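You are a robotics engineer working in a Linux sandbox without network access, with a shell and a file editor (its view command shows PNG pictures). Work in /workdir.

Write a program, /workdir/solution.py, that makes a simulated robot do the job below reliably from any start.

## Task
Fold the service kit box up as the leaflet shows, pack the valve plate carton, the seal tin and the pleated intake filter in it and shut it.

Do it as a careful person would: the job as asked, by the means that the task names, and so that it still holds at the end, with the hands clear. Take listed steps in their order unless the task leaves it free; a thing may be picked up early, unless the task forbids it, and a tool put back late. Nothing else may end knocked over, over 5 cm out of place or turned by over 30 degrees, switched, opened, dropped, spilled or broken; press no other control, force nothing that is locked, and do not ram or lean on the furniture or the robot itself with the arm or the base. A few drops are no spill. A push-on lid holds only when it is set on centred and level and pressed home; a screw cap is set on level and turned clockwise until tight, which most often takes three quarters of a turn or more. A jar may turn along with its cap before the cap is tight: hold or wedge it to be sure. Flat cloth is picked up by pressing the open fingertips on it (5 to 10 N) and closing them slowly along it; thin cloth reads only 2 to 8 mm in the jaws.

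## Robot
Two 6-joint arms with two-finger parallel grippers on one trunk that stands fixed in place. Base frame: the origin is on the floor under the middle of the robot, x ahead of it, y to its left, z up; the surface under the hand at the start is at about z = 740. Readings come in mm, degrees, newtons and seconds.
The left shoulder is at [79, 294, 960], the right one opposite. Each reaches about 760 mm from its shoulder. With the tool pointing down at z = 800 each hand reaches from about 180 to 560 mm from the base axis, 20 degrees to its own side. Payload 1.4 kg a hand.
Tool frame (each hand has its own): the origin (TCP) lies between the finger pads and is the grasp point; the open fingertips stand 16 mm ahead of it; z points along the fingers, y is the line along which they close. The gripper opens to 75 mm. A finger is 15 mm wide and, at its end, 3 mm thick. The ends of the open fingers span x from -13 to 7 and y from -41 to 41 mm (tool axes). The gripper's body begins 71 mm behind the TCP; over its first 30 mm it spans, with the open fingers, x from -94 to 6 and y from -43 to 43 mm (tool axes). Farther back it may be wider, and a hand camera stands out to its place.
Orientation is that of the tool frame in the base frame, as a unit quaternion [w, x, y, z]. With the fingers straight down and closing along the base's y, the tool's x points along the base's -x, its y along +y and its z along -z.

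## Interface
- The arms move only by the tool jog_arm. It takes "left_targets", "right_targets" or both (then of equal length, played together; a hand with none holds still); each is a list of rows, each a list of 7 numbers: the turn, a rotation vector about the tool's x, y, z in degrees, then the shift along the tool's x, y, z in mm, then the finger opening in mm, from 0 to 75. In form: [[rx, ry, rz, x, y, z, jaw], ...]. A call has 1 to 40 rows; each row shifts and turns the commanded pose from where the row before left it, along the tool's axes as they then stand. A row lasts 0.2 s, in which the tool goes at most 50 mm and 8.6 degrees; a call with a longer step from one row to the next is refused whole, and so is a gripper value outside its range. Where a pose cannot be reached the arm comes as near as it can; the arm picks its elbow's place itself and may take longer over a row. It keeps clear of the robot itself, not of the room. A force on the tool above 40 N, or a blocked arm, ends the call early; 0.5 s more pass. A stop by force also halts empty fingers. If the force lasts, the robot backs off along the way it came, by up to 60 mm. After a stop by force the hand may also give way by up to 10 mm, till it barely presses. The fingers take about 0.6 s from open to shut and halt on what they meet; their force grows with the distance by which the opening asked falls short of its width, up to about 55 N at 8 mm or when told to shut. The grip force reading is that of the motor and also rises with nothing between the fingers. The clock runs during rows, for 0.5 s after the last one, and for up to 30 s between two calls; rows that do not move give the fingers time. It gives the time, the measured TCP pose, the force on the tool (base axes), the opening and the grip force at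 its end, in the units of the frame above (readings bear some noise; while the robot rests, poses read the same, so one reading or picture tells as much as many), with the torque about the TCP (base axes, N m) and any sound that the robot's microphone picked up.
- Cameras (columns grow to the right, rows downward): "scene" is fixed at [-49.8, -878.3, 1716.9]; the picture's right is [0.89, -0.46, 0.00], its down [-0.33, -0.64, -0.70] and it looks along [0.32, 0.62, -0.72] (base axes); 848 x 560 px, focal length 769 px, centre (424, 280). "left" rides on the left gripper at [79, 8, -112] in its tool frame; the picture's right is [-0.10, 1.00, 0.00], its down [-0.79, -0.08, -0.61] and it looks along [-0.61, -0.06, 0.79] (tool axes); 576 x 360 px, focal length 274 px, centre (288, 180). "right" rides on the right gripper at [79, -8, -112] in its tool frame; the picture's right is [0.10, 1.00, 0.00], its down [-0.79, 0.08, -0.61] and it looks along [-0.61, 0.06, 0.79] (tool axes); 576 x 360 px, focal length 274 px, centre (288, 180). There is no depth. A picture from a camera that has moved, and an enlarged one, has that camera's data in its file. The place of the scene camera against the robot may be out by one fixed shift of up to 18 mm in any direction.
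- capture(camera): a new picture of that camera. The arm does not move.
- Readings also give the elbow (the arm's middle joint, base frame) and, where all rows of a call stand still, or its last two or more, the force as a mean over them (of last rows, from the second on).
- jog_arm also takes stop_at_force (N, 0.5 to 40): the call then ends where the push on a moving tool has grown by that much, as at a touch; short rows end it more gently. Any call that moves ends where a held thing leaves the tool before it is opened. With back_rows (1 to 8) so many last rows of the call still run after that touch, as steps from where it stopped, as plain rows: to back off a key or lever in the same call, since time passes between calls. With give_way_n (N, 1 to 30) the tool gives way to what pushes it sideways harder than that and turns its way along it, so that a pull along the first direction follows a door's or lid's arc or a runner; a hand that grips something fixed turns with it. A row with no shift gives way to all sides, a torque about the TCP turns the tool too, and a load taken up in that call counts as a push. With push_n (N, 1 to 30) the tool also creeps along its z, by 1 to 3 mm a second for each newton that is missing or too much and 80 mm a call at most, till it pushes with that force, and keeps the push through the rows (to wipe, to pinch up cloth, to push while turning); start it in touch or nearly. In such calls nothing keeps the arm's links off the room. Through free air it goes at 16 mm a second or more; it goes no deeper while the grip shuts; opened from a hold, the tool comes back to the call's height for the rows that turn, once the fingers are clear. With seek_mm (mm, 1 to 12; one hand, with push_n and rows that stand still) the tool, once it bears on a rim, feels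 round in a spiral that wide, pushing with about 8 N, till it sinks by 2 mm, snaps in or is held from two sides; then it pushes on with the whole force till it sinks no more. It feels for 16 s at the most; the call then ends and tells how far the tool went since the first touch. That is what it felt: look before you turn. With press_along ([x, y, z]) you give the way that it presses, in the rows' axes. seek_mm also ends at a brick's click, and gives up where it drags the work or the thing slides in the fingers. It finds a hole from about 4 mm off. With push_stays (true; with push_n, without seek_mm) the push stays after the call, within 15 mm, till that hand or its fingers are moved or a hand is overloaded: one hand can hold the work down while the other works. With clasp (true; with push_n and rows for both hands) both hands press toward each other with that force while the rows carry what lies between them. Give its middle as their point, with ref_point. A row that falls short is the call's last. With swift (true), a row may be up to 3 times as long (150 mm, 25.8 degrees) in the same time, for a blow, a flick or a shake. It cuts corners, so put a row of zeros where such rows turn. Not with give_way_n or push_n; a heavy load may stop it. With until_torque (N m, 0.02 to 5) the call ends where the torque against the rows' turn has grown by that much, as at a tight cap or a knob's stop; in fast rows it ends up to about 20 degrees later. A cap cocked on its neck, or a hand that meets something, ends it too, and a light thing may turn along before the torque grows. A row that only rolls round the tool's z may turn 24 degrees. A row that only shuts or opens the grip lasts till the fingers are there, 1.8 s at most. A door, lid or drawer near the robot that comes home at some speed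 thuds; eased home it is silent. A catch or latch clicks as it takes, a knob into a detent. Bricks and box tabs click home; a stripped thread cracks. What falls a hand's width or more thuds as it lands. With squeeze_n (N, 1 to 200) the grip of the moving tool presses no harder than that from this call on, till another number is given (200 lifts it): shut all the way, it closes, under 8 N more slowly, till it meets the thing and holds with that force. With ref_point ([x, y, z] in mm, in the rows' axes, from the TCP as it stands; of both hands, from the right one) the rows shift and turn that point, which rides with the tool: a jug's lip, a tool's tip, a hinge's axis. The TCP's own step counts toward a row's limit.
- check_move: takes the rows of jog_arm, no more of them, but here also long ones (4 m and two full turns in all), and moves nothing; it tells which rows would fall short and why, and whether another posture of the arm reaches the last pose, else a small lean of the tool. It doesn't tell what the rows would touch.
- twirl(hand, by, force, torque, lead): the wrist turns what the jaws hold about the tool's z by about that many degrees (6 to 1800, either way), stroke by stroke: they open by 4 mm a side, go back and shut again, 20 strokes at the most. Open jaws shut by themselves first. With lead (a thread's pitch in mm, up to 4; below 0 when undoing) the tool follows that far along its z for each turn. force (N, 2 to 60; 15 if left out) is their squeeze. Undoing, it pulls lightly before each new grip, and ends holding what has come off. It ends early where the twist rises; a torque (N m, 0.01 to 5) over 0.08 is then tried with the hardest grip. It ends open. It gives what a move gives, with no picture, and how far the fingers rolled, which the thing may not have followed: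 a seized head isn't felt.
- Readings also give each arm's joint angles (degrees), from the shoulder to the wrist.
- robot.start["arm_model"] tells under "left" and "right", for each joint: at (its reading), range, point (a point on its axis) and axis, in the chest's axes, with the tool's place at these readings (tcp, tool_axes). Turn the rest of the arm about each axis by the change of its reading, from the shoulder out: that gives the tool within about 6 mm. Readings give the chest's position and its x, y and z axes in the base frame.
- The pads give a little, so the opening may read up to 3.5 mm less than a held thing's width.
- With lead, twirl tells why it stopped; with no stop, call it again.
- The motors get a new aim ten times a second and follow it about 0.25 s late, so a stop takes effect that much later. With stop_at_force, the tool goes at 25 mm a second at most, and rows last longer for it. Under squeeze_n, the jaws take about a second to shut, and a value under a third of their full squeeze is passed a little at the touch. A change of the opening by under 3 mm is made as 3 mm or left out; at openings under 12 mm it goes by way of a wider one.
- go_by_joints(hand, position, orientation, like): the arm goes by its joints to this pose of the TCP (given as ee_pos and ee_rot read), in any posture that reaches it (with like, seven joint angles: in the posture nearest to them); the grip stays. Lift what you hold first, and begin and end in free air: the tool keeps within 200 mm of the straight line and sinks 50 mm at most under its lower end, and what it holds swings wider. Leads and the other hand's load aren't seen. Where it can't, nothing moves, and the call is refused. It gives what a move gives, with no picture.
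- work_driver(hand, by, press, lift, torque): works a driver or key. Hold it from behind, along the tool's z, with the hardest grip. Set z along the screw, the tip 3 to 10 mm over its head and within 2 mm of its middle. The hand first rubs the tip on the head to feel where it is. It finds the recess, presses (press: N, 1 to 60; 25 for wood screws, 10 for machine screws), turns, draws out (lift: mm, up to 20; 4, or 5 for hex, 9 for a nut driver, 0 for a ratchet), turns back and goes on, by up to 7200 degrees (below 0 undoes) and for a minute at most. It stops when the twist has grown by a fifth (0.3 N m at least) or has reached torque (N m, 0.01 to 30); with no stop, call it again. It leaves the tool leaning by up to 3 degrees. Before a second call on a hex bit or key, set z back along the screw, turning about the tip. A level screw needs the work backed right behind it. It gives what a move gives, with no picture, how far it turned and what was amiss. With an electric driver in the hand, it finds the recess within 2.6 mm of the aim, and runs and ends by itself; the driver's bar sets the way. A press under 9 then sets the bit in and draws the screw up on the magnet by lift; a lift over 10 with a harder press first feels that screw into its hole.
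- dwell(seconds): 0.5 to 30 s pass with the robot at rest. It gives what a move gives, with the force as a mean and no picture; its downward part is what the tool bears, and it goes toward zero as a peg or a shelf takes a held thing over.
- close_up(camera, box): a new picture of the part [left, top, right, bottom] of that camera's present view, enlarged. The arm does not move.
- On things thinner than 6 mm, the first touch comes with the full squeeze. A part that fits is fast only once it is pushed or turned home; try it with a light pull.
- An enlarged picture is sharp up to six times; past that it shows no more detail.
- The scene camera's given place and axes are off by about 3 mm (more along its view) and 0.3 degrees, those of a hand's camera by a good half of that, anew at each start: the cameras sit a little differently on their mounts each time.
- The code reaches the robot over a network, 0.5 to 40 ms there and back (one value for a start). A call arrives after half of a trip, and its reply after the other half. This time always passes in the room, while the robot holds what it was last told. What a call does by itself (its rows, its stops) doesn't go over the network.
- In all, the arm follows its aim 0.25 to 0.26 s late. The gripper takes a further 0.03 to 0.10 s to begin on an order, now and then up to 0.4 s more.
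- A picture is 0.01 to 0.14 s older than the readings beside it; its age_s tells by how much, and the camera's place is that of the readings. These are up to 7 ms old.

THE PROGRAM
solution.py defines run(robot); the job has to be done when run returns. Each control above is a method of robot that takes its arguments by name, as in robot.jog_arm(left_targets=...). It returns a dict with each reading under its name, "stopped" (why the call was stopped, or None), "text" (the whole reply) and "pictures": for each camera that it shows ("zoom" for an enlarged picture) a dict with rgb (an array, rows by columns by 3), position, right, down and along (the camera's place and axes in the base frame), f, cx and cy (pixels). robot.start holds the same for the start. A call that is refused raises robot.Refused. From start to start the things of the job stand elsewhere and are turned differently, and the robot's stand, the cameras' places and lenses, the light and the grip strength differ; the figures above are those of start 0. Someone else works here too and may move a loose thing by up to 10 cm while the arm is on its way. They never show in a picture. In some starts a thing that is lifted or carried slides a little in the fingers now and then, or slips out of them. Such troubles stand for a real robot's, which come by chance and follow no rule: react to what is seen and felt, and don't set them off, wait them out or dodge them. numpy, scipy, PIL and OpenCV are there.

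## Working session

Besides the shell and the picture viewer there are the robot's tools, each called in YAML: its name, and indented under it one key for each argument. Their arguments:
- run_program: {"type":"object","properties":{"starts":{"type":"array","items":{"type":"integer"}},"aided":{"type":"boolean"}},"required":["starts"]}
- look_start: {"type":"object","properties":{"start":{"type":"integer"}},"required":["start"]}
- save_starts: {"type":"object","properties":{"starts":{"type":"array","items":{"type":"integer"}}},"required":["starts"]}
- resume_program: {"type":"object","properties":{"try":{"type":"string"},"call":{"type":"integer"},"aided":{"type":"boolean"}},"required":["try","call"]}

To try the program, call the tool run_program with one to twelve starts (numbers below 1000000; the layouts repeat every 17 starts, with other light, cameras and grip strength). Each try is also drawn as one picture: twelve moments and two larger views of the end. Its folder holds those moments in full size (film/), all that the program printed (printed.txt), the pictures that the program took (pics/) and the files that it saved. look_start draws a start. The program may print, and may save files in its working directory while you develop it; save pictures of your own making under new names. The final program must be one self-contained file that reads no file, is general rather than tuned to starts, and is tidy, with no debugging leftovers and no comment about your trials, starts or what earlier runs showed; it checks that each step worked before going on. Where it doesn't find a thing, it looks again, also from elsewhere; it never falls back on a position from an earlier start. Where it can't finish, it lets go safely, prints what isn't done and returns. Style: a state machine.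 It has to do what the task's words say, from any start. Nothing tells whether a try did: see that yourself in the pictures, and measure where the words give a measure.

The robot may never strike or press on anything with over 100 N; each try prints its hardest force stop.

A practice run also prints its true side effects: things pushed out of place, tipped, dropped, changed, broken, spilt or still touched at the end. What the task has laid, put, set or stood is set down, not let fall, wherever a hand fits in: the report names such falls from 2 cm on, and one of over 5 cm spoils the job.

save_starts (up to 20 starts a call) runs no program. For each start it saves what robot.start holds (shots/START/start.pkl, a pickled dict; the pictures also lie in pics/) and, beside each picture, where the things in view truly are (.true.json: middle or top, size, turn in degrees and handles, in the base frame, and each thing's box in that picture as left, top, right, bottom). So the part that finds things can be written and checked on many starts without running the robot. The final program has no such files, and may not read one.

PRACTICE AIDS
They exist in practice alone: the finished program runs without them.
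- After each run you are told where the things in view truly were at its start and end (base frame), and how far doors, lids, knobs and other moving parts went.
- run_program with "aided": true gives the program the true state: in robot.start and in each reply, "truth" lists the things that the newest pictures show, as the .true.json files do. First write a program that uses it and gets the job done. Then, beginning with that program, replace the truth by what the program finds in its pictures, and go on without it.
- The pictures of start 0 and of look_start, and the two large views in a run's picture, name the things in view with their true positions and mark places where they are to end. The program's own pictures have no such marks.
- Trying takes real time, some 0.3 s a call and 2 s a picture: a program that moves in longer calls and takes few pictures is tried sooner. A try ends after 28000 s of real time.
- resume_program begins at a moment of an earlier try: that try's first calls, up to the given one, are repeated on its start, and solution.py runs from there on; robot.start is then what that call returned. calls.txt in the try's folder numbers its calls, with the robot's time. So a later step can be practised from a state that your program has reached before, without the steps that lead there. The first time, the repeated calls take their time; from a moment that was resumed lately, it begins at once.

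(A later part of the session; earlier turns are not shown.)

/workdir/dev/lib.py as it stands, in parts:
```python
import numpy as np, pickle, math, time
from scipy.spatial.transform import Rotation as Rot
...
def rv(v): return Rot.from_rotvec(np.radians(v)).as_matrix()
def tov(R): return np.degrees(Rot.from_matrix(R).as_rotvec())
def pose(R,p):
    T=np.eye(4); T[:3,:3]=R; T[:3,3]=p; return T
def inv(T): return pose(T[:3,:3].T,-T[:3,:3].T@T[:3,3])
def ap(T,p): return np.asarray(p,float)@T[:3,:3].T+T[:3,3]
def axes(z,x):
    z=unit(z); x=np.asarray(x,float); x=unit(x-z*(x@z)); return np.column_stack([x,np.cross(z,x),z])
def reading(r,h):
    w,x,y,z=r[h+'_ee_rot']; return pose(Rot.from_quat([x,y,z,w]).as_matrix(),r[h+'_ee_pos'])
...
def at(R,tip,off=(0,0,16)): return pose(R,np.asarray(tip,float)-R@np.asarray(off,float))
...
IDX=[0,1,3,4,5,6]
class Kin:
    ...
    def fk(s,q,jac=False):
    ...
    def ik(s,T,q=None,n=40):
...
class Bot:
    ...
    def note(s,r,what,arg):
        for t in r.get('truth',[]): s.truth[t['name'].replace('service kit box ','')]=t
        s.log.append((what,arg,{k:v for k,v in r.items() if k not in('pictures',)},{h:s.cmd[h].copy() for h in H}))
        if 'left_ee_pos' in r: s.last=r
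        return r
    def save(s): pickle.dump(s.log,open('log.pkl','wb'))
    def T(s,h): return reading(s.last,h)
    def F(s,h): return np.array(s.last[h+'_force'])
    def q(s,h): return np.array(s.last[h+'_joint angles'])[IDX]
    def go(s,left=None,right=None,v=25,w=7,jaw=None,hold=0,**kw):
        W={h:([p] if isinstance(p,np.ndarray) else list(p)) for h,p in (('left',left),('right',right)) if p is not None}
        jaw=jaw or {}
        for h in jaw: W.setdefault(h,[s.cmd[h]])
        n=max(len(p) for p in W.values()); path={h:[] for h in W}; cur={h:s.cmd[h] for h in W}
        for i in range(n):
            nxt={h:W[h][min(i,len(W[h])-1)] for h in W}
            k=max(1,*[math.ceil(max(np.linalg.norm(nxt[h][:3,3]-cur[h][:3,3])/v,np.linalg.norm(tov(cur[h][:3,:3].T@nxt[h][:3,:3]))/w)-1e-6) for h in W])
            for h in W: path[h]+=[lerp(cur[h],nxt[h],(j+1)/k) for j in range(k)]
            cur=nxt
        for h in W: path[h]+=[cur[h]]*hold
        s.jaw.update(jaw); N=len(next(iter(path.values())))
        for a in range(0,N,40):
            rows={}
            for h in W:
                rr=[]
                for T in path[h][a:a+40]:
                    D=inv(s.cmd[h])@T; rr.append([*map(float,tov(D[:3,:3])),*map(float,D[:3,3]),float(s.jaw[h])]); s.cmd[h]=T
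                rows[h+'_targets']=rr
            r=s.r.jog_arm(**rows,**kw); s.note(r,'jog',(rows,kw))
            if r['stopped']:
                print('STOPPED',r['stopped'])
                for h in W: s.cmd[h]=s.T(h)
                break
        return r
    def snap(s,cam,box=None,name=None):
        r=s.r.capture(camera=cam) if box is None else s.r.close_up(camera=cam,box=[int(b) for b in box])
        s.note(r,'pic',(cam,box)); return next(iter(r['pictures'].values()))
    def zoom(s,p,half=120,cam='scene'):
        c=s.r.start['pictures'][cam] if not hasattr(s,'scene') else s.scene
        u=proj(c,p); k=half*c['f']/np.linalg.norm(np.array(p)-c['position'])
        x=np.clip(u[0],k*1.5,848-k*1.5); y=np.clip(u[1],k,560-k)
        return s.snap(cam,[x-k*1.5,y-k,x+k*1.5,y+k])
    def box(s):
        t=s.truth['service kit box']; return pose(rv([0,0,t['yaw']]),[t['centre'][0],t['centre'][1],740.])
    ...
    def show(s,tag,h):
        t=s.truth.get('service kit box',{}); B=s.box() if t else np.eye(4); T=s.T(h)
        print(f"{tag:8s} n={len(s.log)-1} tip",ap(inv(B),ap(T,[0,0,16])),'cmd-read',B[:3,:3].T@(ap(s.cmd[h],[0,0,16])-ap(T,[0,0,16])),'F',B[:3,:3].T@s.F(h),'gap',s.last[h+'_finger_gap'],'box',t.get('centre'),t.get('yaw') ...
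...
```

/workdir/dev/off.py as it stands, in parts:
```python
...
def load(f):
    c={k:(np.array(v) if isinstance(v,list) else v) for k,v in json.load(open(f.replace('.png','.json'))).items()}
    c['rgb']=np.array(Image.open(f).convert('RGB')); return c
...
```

View /workdir/v/a.png

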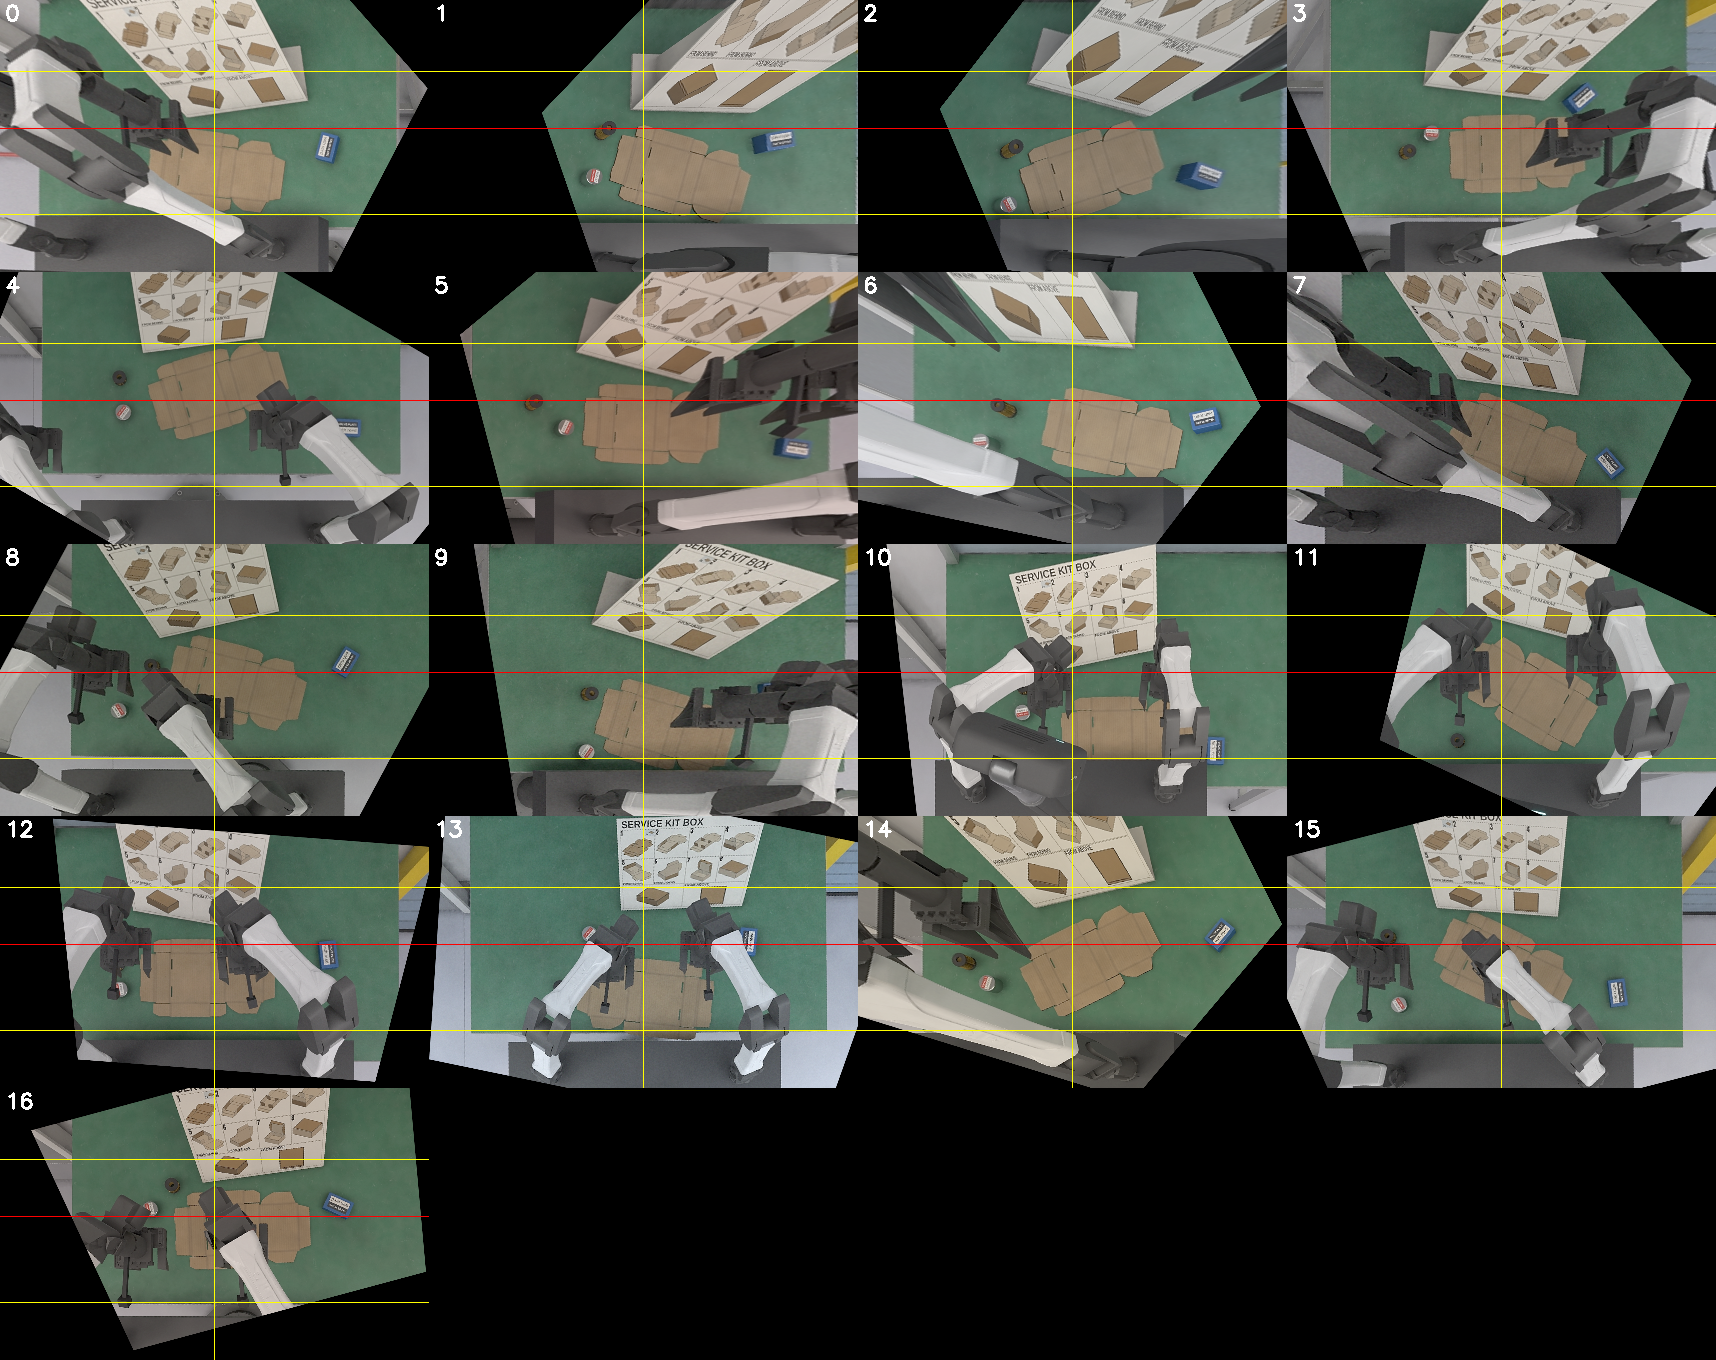

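```bash
cd /workdir
python3 - <<'EOF'
s=open('dev/lib.py').read()
s=s.replace("""                for h in W: s.cmd[h]=s.T(h)
                break
""","""                for h in W: s.cmd[h]=s.T(h)
                break
            m=re.findall(r'(left|right) hand out of reach.*?row (\\d+)(.*)',r['text'])
            if m:
                print('SHORT',m); k=min(int(x[1]) for x in m)
                for h in W: s.cmd[h]=path[h][a+k-1]
                break
""").replace("import numpy as np, pickle","import re, numpy as np, pickle")
open('dev/lib.py','w').write(s)
EOF
cat > solution.py <<'EOF'
import sys; sys.path.insert(0,'/workdir/dev')
from lib import *
def run(robot):
    b=Bot(robot); B=b.box(); R=B[:3,:3]
    def P(p,z,x): return at(axes(R@np.array(z,float),R@np.array(x,float)),ap(B,p))
    zr,xr=[0,-.35,-1],[0,1,0]
    zl,xl=[-.2,.3,-1],[0.3,-1,0]
    b.go(left=P([160,0,60],zl,xl),right=P([-20,150,60],zr,xr),jaw={'left':0,'right':60},v=40)
    b.snap('scene'); b.snap('left');b.snap('right')
    b.go(right=P([-20,150,-5],zr,xr),v=10); b.show('R',"right")
    b.go(right=P([-20,150,-20],zr,xr),v=10); b.show('R',"right")
    b.go(left=P([160,0,10],zl,xl),v=10); b.show('L',"left")
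    for z in (0,-8,-16):
        b.go(left=P([160,0,z],zl,xl),v=4); b.show('dn',"left")
    b.zoom(ap(B,[135,0,15]),60); b.snap('left')
    for x in (145,135,127,120):
        b.go(left=P([x,0,-12],zl,xl),v=4); b.show('in',"left")
    b.zoom(ap(B,[135,0,15]),60); b.snap('left')
    for x,z in ((120,0),(120,10),(118,20),(112,28),(104,30),(95,30),(85,30)):
        b.go(left=P([x,0,z],zl,xl),v=4); b.show('up',"left")
        if z in(10,28): b.zoom(ap(B,[135,0,15]),60)
    b.zoom(ap(B,[100,0,15]),90)
    b.go(left=P([150,0,30],zl,xl),v=10); b.show('back',"left")
    b.note(robot.dwell(seconds=5),'dwell',5); b.show('wait',"left")
    b.zoom(ap(B,[100,0,15]),90)
    b.save()
EOF
```

```text
(no output)
```

run_program:
  starts: [6]
  aided: true

```text
start 6: the program ran to its end; ended at 31 s after 31 calls; force stops 0; side effects: kit box lid is still touched; picture: runs/006_start6/film.png
truly, at the start (base frame, mm): service kit box middle [384.0, -87.0, 741.0], turned 168.0 degrees; valve plate carton middle [414.0, -471.0, 749.0], turned 103.0 degrees; service kit box inside top [383.0, -89.0, 743.0], turned 168.0 degrees; seal tin middle [338.0, 272.0, 750.0], turned 96.0 degrees; pleated intake filter middle [457.0, 211.0, 751.0], turned 125.0 degrees; service kit box lid middle [345.0, -270.0, 741.0], turned to 0.0 degrees (shut 90.0, open 0.0); service kit box back wall middle [364.0, -181.0, 741.0], turned to -0.0 degrees (shut 90.0, open 0.0); service kit box right front ear middle [295.0, 31.0, 741.0], turned to -0.0 degrees (shut 90.0, open 0.0); service kit box right lid wing middle [247.0, -252.0, 741.0], turned to 0.0 degrees (shut 90.0, open 0.0); service kit box right back ear middle [256.0, -158.0, 741.0], turned to 0.0 degrees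 (shut 90.0, open 0.0); service kit box inner wall middle [414.0, 60.0, 741.0], turned to 0.0 degrees (shut 90.0, open 0.0); service kit box wall top middle [409.0, 33.0, 741.0], turned to -0.0 degrees (shut 90.0, open 0.0); service kit box lid flap middle [328.0, -354.0, 741.0], turned to 0.0 degrees (shut 90.0, open 0.0); service kit box left lid wing middle [443.0, -293.0, 741.0], turned to 0.0 degrees (shut 90.0, open 0.0); service kit box front wall middle [403.0, 7.0, 741.0], turned to -0.0 degrees (shut 90.0, open 0.0); service kit box left back ear middle [472.0, -203.0, 741.0], turned to 0.0 degrees (shut 90.0, open 0.0)
truly, at the end (base frame, mm): service kit box middle [384.0, -87.0, 742.0], turned 168.0 degrees; valve plate carton middle [414.0, -471.0, 749.0], turned 103.0 degrees; service kit box inside top [383.0, -89.0, 743.0], turned 168.0 degrees; pleated intake filter middle [457.0, 211.0, 751.0], turned 125.0 degrees; service kit box lid middle [346.0, -270.0, 741.0], turned to 0.1 degrees (shut 90.0, open 0.0); service kit box right side middle [275.0, -65.0, 742.0], turned to -0.1 degrees (shut 90.0, open 0.0); service kit box back wall middle [364.0, -181.0, 741.0], turned to -0.1 degrees (shut 90.0, open 0.0); service kit box right front ear middle [295.0, 31.0, 742.0], turned to 0.0 degrees (shut 90.0, open 0.0); service kit box left lid wing middle [443.0, -293.0, 742.0], turned to 0.3 degrees (shut 90.0, open 0.0); service kit box left back ear middle [472.0, -203.0, 742.0], turned to 0.0 degrees (shut 90.0, open 0.0); service kit box lid flap middle [328.0, -354.0, 741.0], turned to 0.1 degrees (shut 90.0, open 0.0); service kit box right lid wing middle [247.0, -252.0, 741.0], turned to 0.0 degrees (shut 90.0, open 0.0); service kit box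 right back ear middle [256.0, -158.0, 742.0], turned to 0.0 degrees (shut 90.0, open 0.0); service kit box front wall middle [403.0, 7.0, 742.0], turned to 0.0 degrees (shut 90.0, open 0.0); service kit box wall top middle [409.0, 33.0, 742.0], turned to -0.0 degrees (shut 90.0, open 0.0); service kit box left side middle [492.0, -110.0, 742.0], turned to 0.0 degrees (shut 90.0, open 0.0)
truly, parts that move: service kit box lid turns from 90 (shut) to 0 (open) degrees: 0 at the start, 0 to 0.1 on the way, 0.1 at the end; service kit box back wall turns from 90 (shut) to 0 (open) degrees: -0 at the start, -0.1 to -0 on the way, -0.1 at the end; service kit box right front ear turns from 90 (shut) to 0 (open) degrees: -0 at the start, -0 to -0 on the way, 0 at the end; service kit box right lid wing turns from 90 (shut) to 0 (open) degrees: 0 at the start, 0 to 0 on the way, 0 at the end; service kit box right back ear turns from 90 (shut) to 0 (open) degrees: 0 at the start, 0 to 0 on the way, 0 at the end; service kit box inner wall turns from 90 (shut) to 0 (open) degrees: 0 at the start, 0 to 0 on the way, -0 at the end; service kit box wall top turns from 90 (shut) to 0 (open) degrees: -0 at the start, -0 to -0 on the way, -0 at the end; service kit box lid flap turns from 90 (shut) to 0 (open) degrees: 0 at the start, 0 to 0.1 on the way, 0.1 at the end
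: the arm would meet the robot's body; short by 11.0 mm and 4.0 degrees)")]
R        n=5 tip [-22.4 148.8   5.3] cmd-read [  2.4   1.2 -10.3] F [ 1.6 -0.8  8.7] gap 59.7 box [384.0, -87.0, 742.0] 168.0 0 
R        n=6 tip [-22.4 148.9   3.9] cmd-read [  2.4   1.1 -23.9] F [ 7.7  1.7 21.2] gap 59.4 box [384.0, -87.0, 742.0] 168.0 0 
L        n=7 tip [156.3  -7.2  24.8] cmd-read [  3.7   7.2 -14.8] F [-0.5  0.3  2.3] gap 0.0 box [384.0, -87.0, 742.0] 168.0 0 
dn       n=8 tip [154.7  -6.1  15. ] cmd-read [  5.3   6.1 -15. ] F [ 0.4 -0.5  3.3] gap 0.0 box [384.0, -87.0, 742.0] 168.0 0 
dn       n=9 tip [154.5  -5.    7. ] cmd-read [  5.5   5.  -15. ] F [0.1 0.6 3.3] gap 0.0 box [384.0, -87.0, 742.0] 168.0 0 
dn       n=10 tip [153.4  -4.2   5.7] cmd-read [  6.6   4.2 -21.7] F [1.  0.  8.1] gap 0.0 box [384.0, -87.0, 742.0] 168.0 0 
in       n=13 tip [151.6  -6.    5.6] cmd-read [ -6.6   6.  -17.6] F [ 7.3 -3.8  6.9] gap 0.0 box [384.0, -87.0, 742.0] 168.0 0 
in       n=14 tip [150.7  -6.5   5.2] cmd-read [-15.7   6.5 -17.2] F [ 9.4 -3.9  8.2] gap 0.0 box [384.0, -87.0, 742.0] 168.0 0 
in       n=15 tip [149.9  -6.7   5.2] cmd-read [-22.9   6.7 -17.2] F [ 9.9 -4.   9.7] gap 0.0 box [384.0, -87.0, 742.0] 168.0 0 
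in       n=16 tip [149.6  -7.1   4.9] cmd-read [-29.6   7.1 -16.9] F [11.  -3.9 10.1] gap 0.0 box [384.0, -87.0, 742.0] 168.0 0 
up       n=19 tip [140.9  -9.3   6.1] cmd-read [-20.9   9.3  -6.1] F [ 6.8 -2.6  2.5] gap 0.0 box [384.0, -87.0, 742.0] 168.0 0 
up       n=20 tip [139.3  -9.7   8.2] cmd-read [-19.3   9.7   1.8] F [ 5.  -1.4 -0.5] gap 0.0 box [384.0, -87.0, 742.0] 168.0 0 
up       n=22 tip [125.  -14.5  13.4] cmd-read [-7.  14.5  6.6] F [ 0.2  0.9 -5.7] gap 0.0 box [384.0, -87.0, 742.0] 168.0 0 
up       n=23 tip [119.2 -14.5  21.3] cmd-read [-7.2 14.5  6.7] F [ 0.2  0.9 -4.9] gap 0.0 box [384.0, -87.0, 742.0] 168.0 0 
up       n=25 tip [109.4 -14.3  27.2] cmd-read [-5.4 14.3  2.8] F [ 2.3  0.2 -3.3] gap 0.0 box [384.0, -87.0, 742.0] 168.0 0 
up       n=26 tip [ 98.1 -12.5  33.8] cmd-read [-3.1 12.5 -3.8] F [ 4.1 -3.  -0.9] gap 0.0 box [384.0, -87.0, 742.0] 168.0 0 
up       n=27 tip [ 83.2 -11.8  41.4] cmd-read [  1.8  11.8 -11.4] F [ 6.2 -4.2  1.8] gap 0.0 box [384.0, -87.0, 742.0] 168.0 0 
back     n=29 tip [148.6 -12.6  28.8] cmd-read [ 1.4 12.6  1.2] F [-4.4  4.9 -2.1] gap 0.0 box [384.0, -87.0, 742.0] 168.0 0 
wait     n=30 tip [148.2 -12.2  29.1] cmd-read [ 1.8 12.2  0.9] F [-4.9  4.2 -1.6] gap 0.0 box [384.0, -87.0, 742.0] 168.0 0
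```

```bash
cd /workdir/dev; cat > t2.py <<'EOF'
from off import *
np.set_printoptions(precision=2)
L=pickle.load(open(f'../runs/006_start6/log.pkl','rb')); S=pickle.load(open(f'../shots/6/start.pkl','rb'))
for h in H:
    K=Kin(S,h)
    for i,(what,arg,r,cmd) in enumerate(L):
        if what!='jog' or h+'_targets' not in arg[0]: continue
        q=np.array(r[h+'_joint angles'])[IDX]; F,J,_=K.fk(q,True); T=reading(r,h)
        qc,_=K.ik(cmd[h],q); qm,_=K.ik(T,q)
        tau=J.T@np.r_[np.array(r[h+'_force'])/1000,r[h+'_torque']]
        print(i,h[0],qc-qm,tau,r[h+'_torque'])
import collections
acc=collections.defaultdict(list)
for s in range(17):
    T={}
    for c in ['scene','left','right']:
        for t in json.load(open(f'../shots/{s}/pics/000_{c}.true.json'))['things']: T[t['name'].replace('service kit box ','')]=t
    ns=[n for n in ('inner wall','lid flap','lid','front wall') if n in T]
    b=T['service kit box']; d=np.array(T['lid flap' if 'lid flap' in T else 'lid']['centre'])-T['inner wall' if 'inner wall' in T else 'front wall']['centre']
    yaw=np.degrees(np.arctan2(d[1],d[0]))-90
    Bi=inv(pose(rv([0,0,yaw]),[*b['centre'][:2],740]))
    for n,t in T.items():
        if 'pivot' in t: acc[n].append(np.r_[ap(Bi,t['pivot'])[:2],ap(Bi,t['centre'])[:2]])
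for n,v in sorted(acc.items()): print(n,len(v),np.mean(v,0))
EOF
python3 t2.py
```

```text
1 l [ 1.22  2.21  0.98 -3.27 -0.69 -3.77] [-0.26 -0.91 -0.66 -0.06  0.16 -0.01] [0.09, 0.02, 0.04]
7 l [ 1.08  2.45  0.45 -3.28 -0.75 -3.33] [-0.16 -0.83 -0.64 -0.12  0.08  0.06] [0.09, 0.05, 0.09]
8 l [ 1.12  2.54  0.22 -2.66 -0.81 -3.2 ] [-0.12 -1.   -0.39  0.1   0.1   0.1 ] [0.08, 0.01, 0.12]
9 l [ 1.09  2.48  0.32 -2.66 -0.68 -3.08] [ 0.12 -1.22 -0.84 -0.17 -0.01  0.04] [0.07, 0.03, 0.05]
10 l [ 1.16  3.54  0.5  -3.65 -0.65 -3.02] [ 0.21 -2.68 -1.37 -0.04  0.01  0.1 ] [0.16, 0.06, 0.1]
13 l [ 0.22  3.9  -1.39 -2.78  0.12 -3.75] [ 1.19 -1.06  1.59  1.5  -0.44  0.31] [0.0, -0.03, 0.11]
14 l [-0.11  4.   -1.46 -4.09  1.39 -4.25] [ 1.76 -1.18  1.99  1.92 -0.68  0.4 ] [0.07, -0.03, 0.11]
15 l [-0.37  4.16 -1.66 -4.97  2.4  -4.55] [ 1.86 -1.66  1.83  1.99 -0.78  0.43] [0.04, -0.01, 0.11]
16 l [-0.59  4.38 -2.09 -5.48  3.32 -4.78] [ 2.25 -1.67  2.04  2.19 -0.93  0.49] [0.07, -0.04, 0.11]
19 l [ 0.14  2.47 -1.98 -3.16  2.61 -3.64] [ 1.33  0.29  2.05  1.42 -0.67  0.29] [-0.1, 0.07, 0.02]
20 l [ 0.18  1.05 -1.68 -2.3   2.24 -3.54] [ 1.1   1.    1.84  1.03 -0.6   0.25] [-0.09, 0.1, 0.03]
22 l [ 0.92  0.1  -1.54 -0.8   0.05 -3.06] [ 0.23  2.02  1.04  0.03 -0.24  0.13] [-0.08, 0.06, 0.07]
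23 l [ 0.88  0.15 -1.64 -0.77  0.04 -2.93] [ 0.25  1.75  0.9   0.01 -0.2   0.1 ] [-0.05, 0.03, 0.05]
25 l [ 0.92  0.77 -1.72 -0.79 -0.28 -2.93] [ 0.72  1.46  1.27  0.39 -0.37  0.13] [-0.09, 0.0, 0.01]
26 l [ 0.85  1.78 -1.87 -0.64 -0.63 -2.98] [ 0.23  1.12  2.07  1.15 -0.1   0.2 ] [-0.07, -0.06, 0.09]
27 l [ 1.18  2.75 -1.78 -0.57 -0.76 -2.74] [ 0.47  0.35  2.21  1.57 -0.12  0.21] [-0.07, -0.11, 0.06]
29 l [ 1.6  -0.25  0.65 -2.76  0.29 -1.7 ] [-0.01 -0.33 -2.1  -1.46 -0.05 -0.17] [0.03, 0.08, -0.09]
1 r [-0.47  0.98  0.44 -0.9  -1.09 -2.23] [ 0.28 -0.87 -0.64  0.03 -0.13  0.07] [-0.08, 0.07, -0.04]
5 r [-0.46  1.59  0.93 -2.29 -0.73 -0.46] [ 0.39 -2.39 -1.07  0.14 -0.2   0.08] [-0.1, -0.05, -0.04]
6 r [-0.49  4.21  1.2  -5.08 -0.85 -0.66] [ 0.34 -5.   -0.62  1.38 -0.15  0.31] [-0.22, -0.27, -0.08]
back wall 17 [ 0.06 71.63 -0.13 95.76]
front wall 17 [ -0.18 -71.55   0.03 -95.79]
inner wall 15 [  -0.06 -126.29    0.04 -150.24]
left back ear 10 [-111.21   68.25 -110.48   95.11]
left front ear 8 [-111.42  -68.06 -110.47  -97.37]
left lid wing 9 [ -81.93  186.26 -100.21  189.28]
left side 6 [ -86.33   -0.05 -110.73   -0.04]
lid 17 [ -0.09 119.75   0.1  186.31]
lid flap 13 [ -0.01 252.44  -0.   272.27]
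right back ear 14 [111.24  68.21 110.28  95.31]
right front ear 16 [111.15 -68.14 110.41 -97.39]
right lid wing 16 [ 81.95 186.39 100.1  189.2 ]
right side 14 [ 86.49   0.   110.59   0.16]
wall top 16 [  -0.09 -119.54   -0.12 -123.22]
```

```bash
cd /workdir/dev; cat > t2.py <<'EOF'
from off import *
np.set_printoptions(precision=2)
Kp=np.array([80,80,80,10,10,10.])
for run,st in (('004_start12',12),('004_start1',1),('006_start6',6)):
  L=pickle.load(open(f'../runs/{run}/log.pkl','rb')); S=pickle.load(open(f'../shots/{st}/start.pkl','rb'))
  for h in H:
    K=Kin(S,h)
    if st==6 and h=='left': continue
    for i,(what,arg,r,cmd) in enumerate(L):
        if what!='jog' or h+'_targets' not in arg[0]: continue
        q=np.array(r[h+'_joint angles'])[IDX]; F,J,_=K.fk(q,True); T=reading(r,h)
        qc,_=K.ik(cmd[h],q); qm,_=K.ik(T,q); J[:3]/=1000
        tau=Kp*np.radians(qc-qm)
        print(i,h[0],tau,-np.linalg.lstsq(J[:3].T,tau,rcond=None)[0],-np.linalg.solve(J.T,tau),r[h+'_force'],r[h+'_torque'])
EOF
python3 t2.py
```

```text
1 l [-0.32 -1.41 -1.95  0.25 -0.13 -0.24] [-1.06 -0.94 -7.07] [-2.41 -2.59 -8.79  0.68 -0.39  0.11] [0.4, -1.2, -3.9] [0.06, -0.05, 0.06]
6 l [-0.1   1.24 -1.3  -0.05  0.01 -0.12] [-3.09  1.47  2.07] [-9.84  5.46 -3.62 -1.22 -2.17 -0.02] [-6.5, 2.7, -2.8] [0.09, -0.01, 0.09]
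8 l [-0.32  1.29  0.45 -0.46  0.   -0.14] [-1.47 -0.16  4.8 ] [-2.01 -0.28  4.58  0.08 -0.21  0.07] [0.3, -0.2, 2.6] [0.02, 0.05, 0.07]
10 l [-0.62 -0.33  0.88 -0.21 -0.22  0.32] [ 1.38 -1.91 -0.84] [ 5.98 -0.56  1.58  0.54  1.4  -1.25] [2.5, -1.1, 0.7] [0.1, -0.02, 0.0]
12 l [ 0.73 -2.22  1.43 -0.19  0.21 -0.19] [ 4.3  -0.14 -5.4 ] [14.77 -6.26  0.32  1.5   3.76  0.76] [7.4, -3.3, -1.4] [-0.06, 0.1, 0.02]
14 l [-0.1  -1.81 -0.81  0.17  0.04  0.25] [ 0.86  0.17 -6.26] [ 3.16  1.4  -3.76 -0.3   0.77 -0.18] [1.0, 0.0, -3.1] [-0.02, -0.09, -0.07]
1 r [-0.31  0.83 -1.04  0.1  -0.13 -0.4 ] [-2.    1.45  0.37] [-6.58  4.29 -5.01 -1.01 -1.48 -0.2 ] [-5.2, 2.4, -3.3] [-0.03, -0.06, -0.06]
15 r [ 0.12  2.72 -3.33  0.48  0.08 -0.04] [-3.94 -5.01  3.  ] [-38.1  -44.89 -25.14  10.71  -8.8   -0.4 ] [-7.1, -6.9, -3.4] [0.02, -0.01, -0.01]
17 r [-0.2   2.19 -0.75 -0.29  0.1  -0.06] [-2.54 -2.31  5.01] [-10.63 -11.7    0.24   2.69  -2.26  -0.13] [1.8, 0.7, 1.5] [-0.05, 0.11, -0.01]
19 r [-0.6  -2.24  0.63 -0.27 -0.18  0.34] [ 2.07  3.83 -5.42] [10.55  5.54 -2.09 -1.4   2.34  1.96] [7.6, 4.3, -1.6] [-0.12, 0.02, 0.06]
21 r [ 0.33 -2.55  1.42 -0.15  0.19 -0.24] [ 3.03  2.11 -4.95] [20.59 21.15  3.09 -4.92  5.13 -0.98] [8.5, 8.8, 0.1] [0.0, 0.09, -0.1]
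23 r [-0.43 -1.2  -1.71  0.25 -0.05  0.07] [-0.71  1.16 -6.15] [-2.33  1.9  -7.86 -0.49 -0.44  0.16] [0.3, -0.9, -3.5] [0.0, -0.07, 0.06]
1 l [-0.41  1.61 -1.47 -0.1  -0.17 -0.27] [-3.82 -2.22  1.85] [-11.07  -5.45  -6.31   1.28  -2.27  -0.  ] [-5.2, -1.5, -3.3] [0.06, 0.05, 0.1]
6 l [ 0.5   1.54 -1.94  0.29  0.07  0.07] [-1.62  3.71  1.8 ] [-12.77  17.8   -9.05  -4.28  -3.03   0.12] [-4.1, 5.8, -2.7] [0.0, -0.05, -0.06]
8 l [ 0.35  0.45  0.52 -0.41  0.09  0.06] [0.39 0.67 1.87] [ 2.46 -1.48  3.12  0.55  0.75 -0.03] [-0.2, -0.2, 2.1] [0.05, 0.12, 0.06]
10 l [-0.7  -2.27  1.31 -0.34 -0.26  0.34] [ 2.99 -5.25 -6.2 ] [12.99 -6.8  -1.31  1.87  2.86 -2.32] [6.8, -4.2, -1.4] [0.17, 0.0, 0.01]
12 l [ 0.53 -2.77  1.62 -0.2   0.2  -0.33] [ 3.71 -2.25 -5.93] [ 16.4  -17.04   1.24   4.07   4.16   0.9 ] [7.2, -7.5, -0.4] [0.02, 0.14, 0.06]
14 l [ 0.29  0.11 -1.89  0.32 -0.05  0.12] [-2.52  0.25 -3.1 ] [-8.48 -0.96 -9.17  0.49 -1.92 -0.18] [-3.0, -0.3, -2.8] [0.0, -0.07, 0.01]
1 r [-0.17 -2.3  -0.2   0.09 -0.02 -0.16] [ 2.05 -0.26 -6.46] [ 7.91 -1.08 -0.85  0.29  1.83 -0.2 ] [0.8, 0.2, -3.0] [-0.03, -0.11, -0.1]
15 r [ 0.09 -0.59  0.55 -0.1   0.13  0.11] [ 0.99  0.68 -0.9 ] [ 4.27  2.67  1.9  -0.57  1.1   0.07] [-4.8, -3.4, -1.8] [0.04, 0.08, 0.04]
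17 r [-0.22  0.06  1.85 -0.5   0.12  0.07] [1.11 1.79 2.07] [ 7.07  6.23  6.   -1.48  1.95  0.07] [-0.2, 0.4, 1.8] [0.0, 0.1, 0.02]
19 r [-0.73 -2.    1.15 -0.25 -0.26  0.32] [ 3.14  4.01 -6.  ] [12.09  1.95 -1.49 -0.65  2.8   2.09] [6.3, 1.7, -2.1] [-0.14, 0.04, 0.07]
21 r [ 0.2  -2.09  1.39 -0.25  0.19 -0.37] [ 3.16  1.46 -5.05] [11.93  8.81  0.48 -2.06  3.18 -0.81] [6.1, 3.7, -0.8] [0.04, 0.12, -0.08]
23 r [ 0.01 -0.64 -1.33  0.26 -0.06  0.24] [-0.88 -0.08 -4.1 ] [-3.36  0.05 -6.47 -0.21 -0.74  0.25] [-1.5, 0.0, -3.7] [0.05, -0.05, 0.04]
1 r [-0.65  1.36  0.62 -0.16 -0.19 -0.39] [-1.41  1.09  5.1 ] [-1.98  3.12  4.83 -0.74 -0.25 -0.43] [-0.1, 1.0, 3.2] [-0.08, 0.07, -0.04]
5 r [-0.64  2.21  1.3  -0.4  -0.13 -0.08] [-1.14  1.1   8.39] [ 0.54  1.92  9.33 -0.65  0.65  0.07] [-1.4, 1.1, 8.7] [-0.1, -0.05, -0.04]
6 r [-0.69  5.87  1.67 -0.89 -0.15 -0.12] [-5.5   0.2  23.03] [-6.47  1.05 22.79 -0.68 -0.42 -0.02] [-7.9, -0.1, 21.2] [-0.22, -0.27, -0.08]
```

```bash
cd /workdir
cd dev; cat > card.py <<'EOF'
from lib import *
import cv2
THICK=3.0
def mirror(half): return half+[(-x,y) for x,y in half[::-1]]
def flip(p): return [(-x,y) for x,y in p[::-1]]
SIDE=[(86.5,-68.2),(135,-68.2),(135,68.2),(86.5,68.2)]
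FEAR=[(90,-68.2),(90,-127),(123.3,-127),(133.2,-107.2),(133.2,-68.2)]
BEAR=[(90,68.2),(133.2,68.2),(133.2,105),(123.3,124.8),(90,124.8)]
WING=[(82,127),(91,128.7),(98.5,134),(106.5,143),(114.5,155),(122.3,171),(122.3,232.3),(82,248)]
# name: parent, point on crease, axis, outline (counter-clockwise, flat blank)
PANELS={
 'base':(None,(0,0),(1,0),mirror([(86.5,-71.6),(86.5,71.6)])),
 'front':('base',(0,-71.6),(-1,0),mirror([(87.8,-119.6),(87.8,-71.6)])),
 'top':('front',(0,-119.6),(-1,0),mirror([(84.5,-126.6),(84.5,-119.6)])),
 'inner':('top',(0,-126.6),(-1,0),mirror([(30,-172),(32,-175),(63,-175),(65,-172),(81,-172),(84.3,-126.6)])),
 'back':('base',(0,71.6),(1,0),mirror([(87,71.6),(87,120.5)])),
 'lid':('back',(0,119.7),(1,0),mirror([(83,119.7),(83,254.5)])),
 'flap':('lid',(0,252.4),(1,0),mirror([(78,252.4),(65.6,294.2)])),
 'side+':('base',(86.5,0),(0,-1),SIDE),'side-':('base',(-86.5,0),(0,1),flip(SIDE)),
 'fear+':('side+',(111,-68.2),(-1,0),FEAR),'fear-':('side-',(-111,-68.2),(-1,0),flip(FEAR)),
 'bear+':('side+',(111,68.2),(1,0),BEAR),'bear-':('side-',(-111,68.2),(1,0),flip(BEAR)),
 'wing+':('lid',(82,186),(0,-1),WING),'wing-':('lid',(-82,186),(0,1),flip(WING))}
TRUE={'front':'front wall','top':'wall top','inner':'inner wall','back':'back wall','lid':'lid','flap':'lid flap','side+':'right side','side-':'left side','fear+':'right front ear','fear-':'left front ear','bear+':'right back ear','bear-':'left back ear','wing+':'right lid wing','wing-':'left lid wing'}
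def frames(ang):
    F={}
    for n,(par,p,a,_) in PANELS.items():
        if par is None: F[n]=np.eye(4); continue
        R=rv(np.array([*a,0.])*ang.get(n,0)); p=np.array([*p,THICK/2]); F[n]=F[par]@pose(R,p-R@p)
    return F
def _samples():
    S={}
    for n,(_,_,_,poly) in PANELS.items():
        poly=np.array(poly,float); P=[];D=[]
        for a,b in zip(poly,np.roll(poly,-1,0)):
            L=np.linalg.norm(b-a); k=int(L/4)
            for i in range(k): P.append(a+(b-a)*(i+.5)/k); D.append((b-a)/L)
        S[n]=np.c_[P,np.zeros(len(P))],np.c_[D,np.zeros(len(P))]
    return S
SAMPLES=_samples()
def campose(c): return pose(Rot.from_matrix(np.column_stack([c['right'],c['down'],c['along']])).as_matrix(),c['position'])
def pix(c,P): z=np.maximum(P[...,2:],5); return P[...,:2]/z*c['f']+[c['cx']-.5,c['cy']-.5]
def mask(c,M,ang,names=PANELS):
    F=frames(ang); m=np.zeros(c['rgb'].shape[:2],'u1')
    for n in names:
        poly=np.array(PANELS[n][3],float); T=M@F[n]
        q=[np.round(np.clip(pix(c,ap(T,np.c_[poly,np.full(len(poly),z)])),-4000,4000)*16).astype('i4') for z in (0,THICK)]
        for a in q: cv2.fillPoly(m,[a],255,shift=4)
        for i in range(len(poly)): cv2.fillConvexPoly(m,np.array([q[0][i-1],q[0][i],q[1][i],q[1][i-1]]),255,shift=4)
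    return m
def look_up(im,u):
    u=np.asarray(u,'f4'); sh=u.shape[:-1]; u=u.reshape(len(u),-1,2)
    return cv2.remap(im,u[...,0],u[...,1],cv2.INTER_LINEAR,borderMode=cv2.BORDER_CONSTANT).reshape(sh)
def colours(c):
    if 'mat' not in c:
        im=cv2.GaussianBlur(c['rgb'].astype('f4'),(0,0),.8); r,g,b=im.transpose(2,0,1); s=r+g+b+15
        gr=(g-r)/s; rb=(r-b)/s
        c['mat']=np.clip((gr-.015)/.08,0,1)
        c['card']=np.clip((-gr-.02)/.03,0,1)*np.clip((rb-.07)/.04,0,1)
        c['gr']=g-r
    return c['mat'],c['card']
def outline(c,M,ang):
    """model edge points on the silhouette: panel names, local points, pixels, outward normals"""
    F=frames(ang); m=mask(c,M,ang); N=[];P=[];U=[];V=[]
    for n,(p,d) in SAMPLES.items():
        T=M@F[n]; lo,hi=pix(c,ap(T,p)),pix(c,ap(T,p+[0,0,THICK])); t=pix(c,ap(T,p+d))-lo
        t/=np.linalg.norm(t,axis=1,keepdims=True)+1e-9; nr=np.c_[t[:,1],-t[:,0]]
        for sg in (1,-1):
            v=sg*nr; up=((hi-lo)*v).sum(1)>0; u=np.where(up[:,None],hi,lo)
            ok=(look_up(m,u+2*v)<60)&(look_up(m,u+4*v)<60)&(look_up(m,u-1.5*v)>128)&(ap(T,p)[:,2]>20)
            ok&=(u>3).all(1)&(u<np.array(m.shape[::-1])-4).all(1)
            N+=[n]*ok.sum(); P.append((p+up[:,None]*[0,0,THICK])[ok]); U.append(u[ok]); V.append(v[ok])
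    return np.array(N),np.vstack(P),np.vstack(U),np.vstack(V)
def seek_edges(c,U,V,reach):
    mat,card=colours(c); k=4; s=np.arange(-reach-k-3,reach+k+1,1.0); u=U[:,None]+s[None,:,None]*V[:,None]
    A,C=look_up(mat,u),look_up(card,u); cs=lambda X:np.c_[np.zeros(len(X)),np.cumsum(X,1)]
    A,C=cs(A),cs(C); i=np.arange(k+3,len(s)-k+1)
    sc=((A[:,i+k]-A[:,i])-(A[:,i]-A[:,i-k]))/k
    sc=sc*np.clip((C[:,i]-C[:,i-k-3])/2.5,0,1); off=s[i]-.5
    j=(sc-.25*np.abs(off)/reach).argmax(1); good=sc[np.arange(len(U)),j]>.5; d=off[j]
    t=np.arange(-3,3.1,.5); G=look_up(c['gr'],U[:,None]+(d[:,None]+t)[...,None]*V[:,None])
    g=np.maximum(np.diff(G,axis=1),0)**2+1e-9
    return d+(g*(t[1:]-.25)).sum(1)/g.sum(1),good
def fit(c,M0,ang,free=None,sig=(4,10),reaches=(30,18,10,6,4,3),M=None):
    """M: box frame -> camera frame. prior: camera turn (deg) / shift (mm) about M0"""
    free=free or {}; names=list(free); a0=np.array([ang.get(n,0.) for n in names]); ang=dict(ang)
    S=np.r_[[sig[0]]*3,[sig[1]]*3,[free[n] for n in names]]; x=np.zeros(len(S)); piv=np.array([0,0,150.])
    def state(x):
        R=rv(x[:3]); return pose(R,piv-R@piv+x[3:6])@M0,{**ang,**dict(zip(names,a0+x[6:]))}
    for reach in reaches:
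        M,an=state(x); N,P,U,V=outline(c,M,an)
        if len(N)<10: return M,an,0,99,np.diag(S**2)
        d,good=seek_edges(c,U,V,reach); N,P,U,V,d=N[good],P[good],U[good],V[good],d[good]
        if len(N)<10: return M,an,0,99,np.diag(S**2)
        tgt=U+d[:,None]*V; groups=[(n,N==n) for n in set(N)]
        def res(x):
            M,an=state(x); F=frames(an); Q=np.zeros_like(P)
            for n,k in groups: Q[k]=ap(M@F[n],P[k])
            return ((pix(c,Q)-tgt)*V).sum(1)
        for it in range(3):
            r=res(x); J=np.array([(res(x+.01*e)-r)/.01 for e in np.eye(len(x))]).T
            s=max(.6,reach/5); w=1/(1+(r/s)**2)/(3*s)**2
            Hs=J.T@(w[:,None]*J)+np.diag(1/S**2); x=x-np.linalg.solve(Hs,J.T@(w*r)+x/S**2)
    r=res(x); M,an=state(x)
    return M,an,int((abs(r)<1.5).sum()),float(np.median(abs(r))),np.linalg.inv(Hs)
def draw(c,M,ang,k=1,col=(255,255,0)):
    im=cv2.resize((255*(c['rgb']/255.)**.7).astype('u1'),None,fx=k,fy=k,interpolation=cv2.INTER_CUBIC); F=frames(ang)
    for n,v in PANELS.items():
        p=np.array(v[3],float); u=(pix(c,ap(M@F[n],np.c_[p,np.full(len(p),THICK)]))+.5)*k-.5
        cv2.polylines(im,[np.round(np.clip(u,-4000,4000)*16).astype('i4')],True,col,1,cv2.LINE_AA,4)
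    return im
EOF
cat > t4.py <<'EOF'
from off import *
from card import *
out=[]
for run in ('004_start12','004_start1'):
    L=pickle.load(open(f'../runs/{run}/log.pkl','rb')); t=L[0][2]['truth'][0]; B=pose(rv([0,0,t['yaw']]),[*t['centre'][:2],740])
    rs=[L[0][2]]*2+[L[i-1][2] for i in range(len(L)) if L[i][0]=='pic' and L[i][1][0] in H]
    fs=sorted(glob.glob(f'../runs/{run}/pics/*_left.png')+glob.glob(f'../runs/{run}/pics/*_right.png'))
    for f,r in zip(fs,rs):
        c=load(f); h='left' if 'left' in f else 'right'; C=campose(c); t0=time.time()
        M,an,n,e,cov=fit(c,inv(C)@B,{})
        Ct=B@inv(M); T=reading(r,h); Tt=Ct@inv(C)@T
        print(f[-13:],n,round(e,2),'tip err',ap(Tt,[0,0,16])-ap(T,[0,0,16]),'rot(tool)',tov(T[:3,:3].T@Tt[:3,:3]),'sd',np.sqrt(np.diag(cov)),np.array(r[h+'_joint angles'])[IDX],round(time.time()-t0,2))
        out.append(draw(c,M,an))
Image.fromarray(np.vstack([np.hstack(out[i:i+3]) for i in range(0,9,3)])).save('../v/a.png')
EOF
python3 t4.py
```

```text
/000_left.png 186 0.09 tip err [-2.4  0.4  3.8] rot(tool) [-0.7  0.5 -0.6] sd [0.2 0.2 0.1 1.  1.  1. ] [15.9 13.3 96.6 70.1 90.4 15.5] 0.08
000_right.png 267 0.09 tip err [ 0.5  0.7 -1.8] rot(tool) [ 0.3 -1.3 -4.9] sd [0.2 0.1 0.1 0.8 1.  0.5] [35.  22.  84.9 73.  90.2 34.1] 0.07
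/007_left.png 233 0.09 tip err [-0.5  4.7  4.7] rot(tool) [-0.4  1.  -1. ] sd [0.3 0.2 0.1 1.1 1.2 0.4] [ 32.2  17.6  93.1  69.6  90.  -12.2] 0.07
/009_left.png 184 0.11 tip err [-4.2  4.   6.8] rot(tool) [-0.3  1.9 -0.5] sd [0.3 0.2 0.1 0.6 1.  0.4] [ 32.3  22.2 104.2  54.9  89.9 -12.2] 0.07
/012_left.png 159 0.16 tip err [-1.6 -0.3  4.2] rot(tool) [-1.7  0.4  0.1] sd [0.4 0.4 0.1 1.3 1.  0.5] [  6.2  27.6 105.5  45.   64.9  46.3] 0.06
/014_left.png 115 0.09 tip err [-1.5  3.4  3.8] rot(tool) [ 1.1  0.9 -1.4] sd [0.2 0.3 0.3 1.3 0.5 0.4] [ 28.3  29.   97.3  55.4  88.8 -60.1] 0.06
018_right.png 190 0.09 tip err [ 3.9  4.8 -3.2] rot(tool) [ 1.1 -1.5 -4.6] sd [0.3 0.4 0.2 2.2 1.4 0.7] [49.6 45.9 48.4 83.4 89.5  4.9] 0.08
020_right.png 161 0.1 tip err [-0.8 -1.6 -2. ] rot(tool) [ 1.3  0.4 -4.8] sd [0.3 0.3 0.2 1.1 1.2 0.7] [49.9 46.  65.3 69.3 89.5  5. ] 0.07
023_right.png 140 0.12 tip err [-5.4 -1.7 -4.6] rot(tool) [ 0.7 -0.9 -6.2] sd [0.3 0.3 0.1 0.7 0.8 0.4] [29.6 36.2 94.5 38.3 68.1 71.9] 0.07
025_right.png 130 0.13 tip err [ 1.8  2.8 -3.9] rot(tool) [ 0.8  0.6 -4. ] sd [0.2 0.4 0.3 1.4 0.4 0.3] [ 46.3  53.6  56.3  71.9  88.9 -42.1] 0.07
/000_left.png 234 0.08 tip err [ -8.4 -17.7  -0.4] rot(tool) [ 3.5 -3.7 -5.2] sd [0.3 0.3 0.1 1.9 1.8 1.2] [44.3 17.4 78.2 85.1 90.5 43.6] 0.07
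000_right.png 176 0.08 tip err [-0.8 -4.   0. ] rot(tool) [2.9 1.7 1. ] sd [0.4 0.4 0.1 2.1 1.3 1.4] [20.3 19.5 88.4 72.  89.3 19.8] 0.07
/007_left.png 231 0.1 tip err [-12.  -17.1  -2. ] rot(tool) [ 0.7 -4.8 -5. ] sd [0.2 0.2 0.1 1.2 1.  0.4] [50.9 33.7 69.6 75.3 89.5  5.8] 0.08
/009_left.png 232 0.11 tip err [-12.3 -15.2  -2.1] rot(tool) [ 0.5 -4.4 -5. ] sd [0.2 0.1 0.1 0.7 0.6 0.3] [51.1 37.1 82.  62.7 89.5  6. ] 0.07
/012_left.png 145 0.11 tip err [ -1.3 -10.1   8.7] rot(tool) [ 3.8 -1.5 -3.2] sd [0.3 0.5 0.1 1.7 0.7 0.6] [ 29.2  28.  107.2  33.9  68.3  71.4] 0.07
/014_left.png 153 0.1 tip err [ -9.8 -10.9  -0.9] rot(tool) [-2.4 -3.3 -5.6] sd [0.2 0.3 0.3 1.1 0.9 0.4] [ 47.4  42.4  76.1  63.5  88.8 -40.3] 0.07
018_right.png 173 0.09 tip err [-0.2 -7.8 -0. ] rot(tool) [2.  3.1 0.8] sd [0.3 0.4 0.3 2.2 1.6 0.7] [38.7 15.5 96.2 68.9 89.3 -6.8] 0.07
020_right.png 140 0.12 tip err [-1.5 -9.3  0.3] rot(tool) [2.1 3.2 0.8] sd [0.3 0.4 0.3 1.6 1.3 0.6] [ 38.9  20.1 107.6  53.8  89.3  -6.6] 0.07
023_right.png 122 0.09 tip err [-0.5 -3.  -3.5] rot(tool) [3.9 0.3 1.6] sd [0.4 0.3 0.1 0.9 1.2 0.5] [ 11.   22.1 115.3  39.4  65.3  51.7] 0.07
025_right.png 140 0.11 tip err [ -1.2 -11.    0.8] rot(tool) [-0.8  3.5  1.3] sd [0.2 0.5 0.3 1.7 0.6 0.4] [ 34.8  25.3 102.6  54.1  89.  -52.8] 0.07
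```

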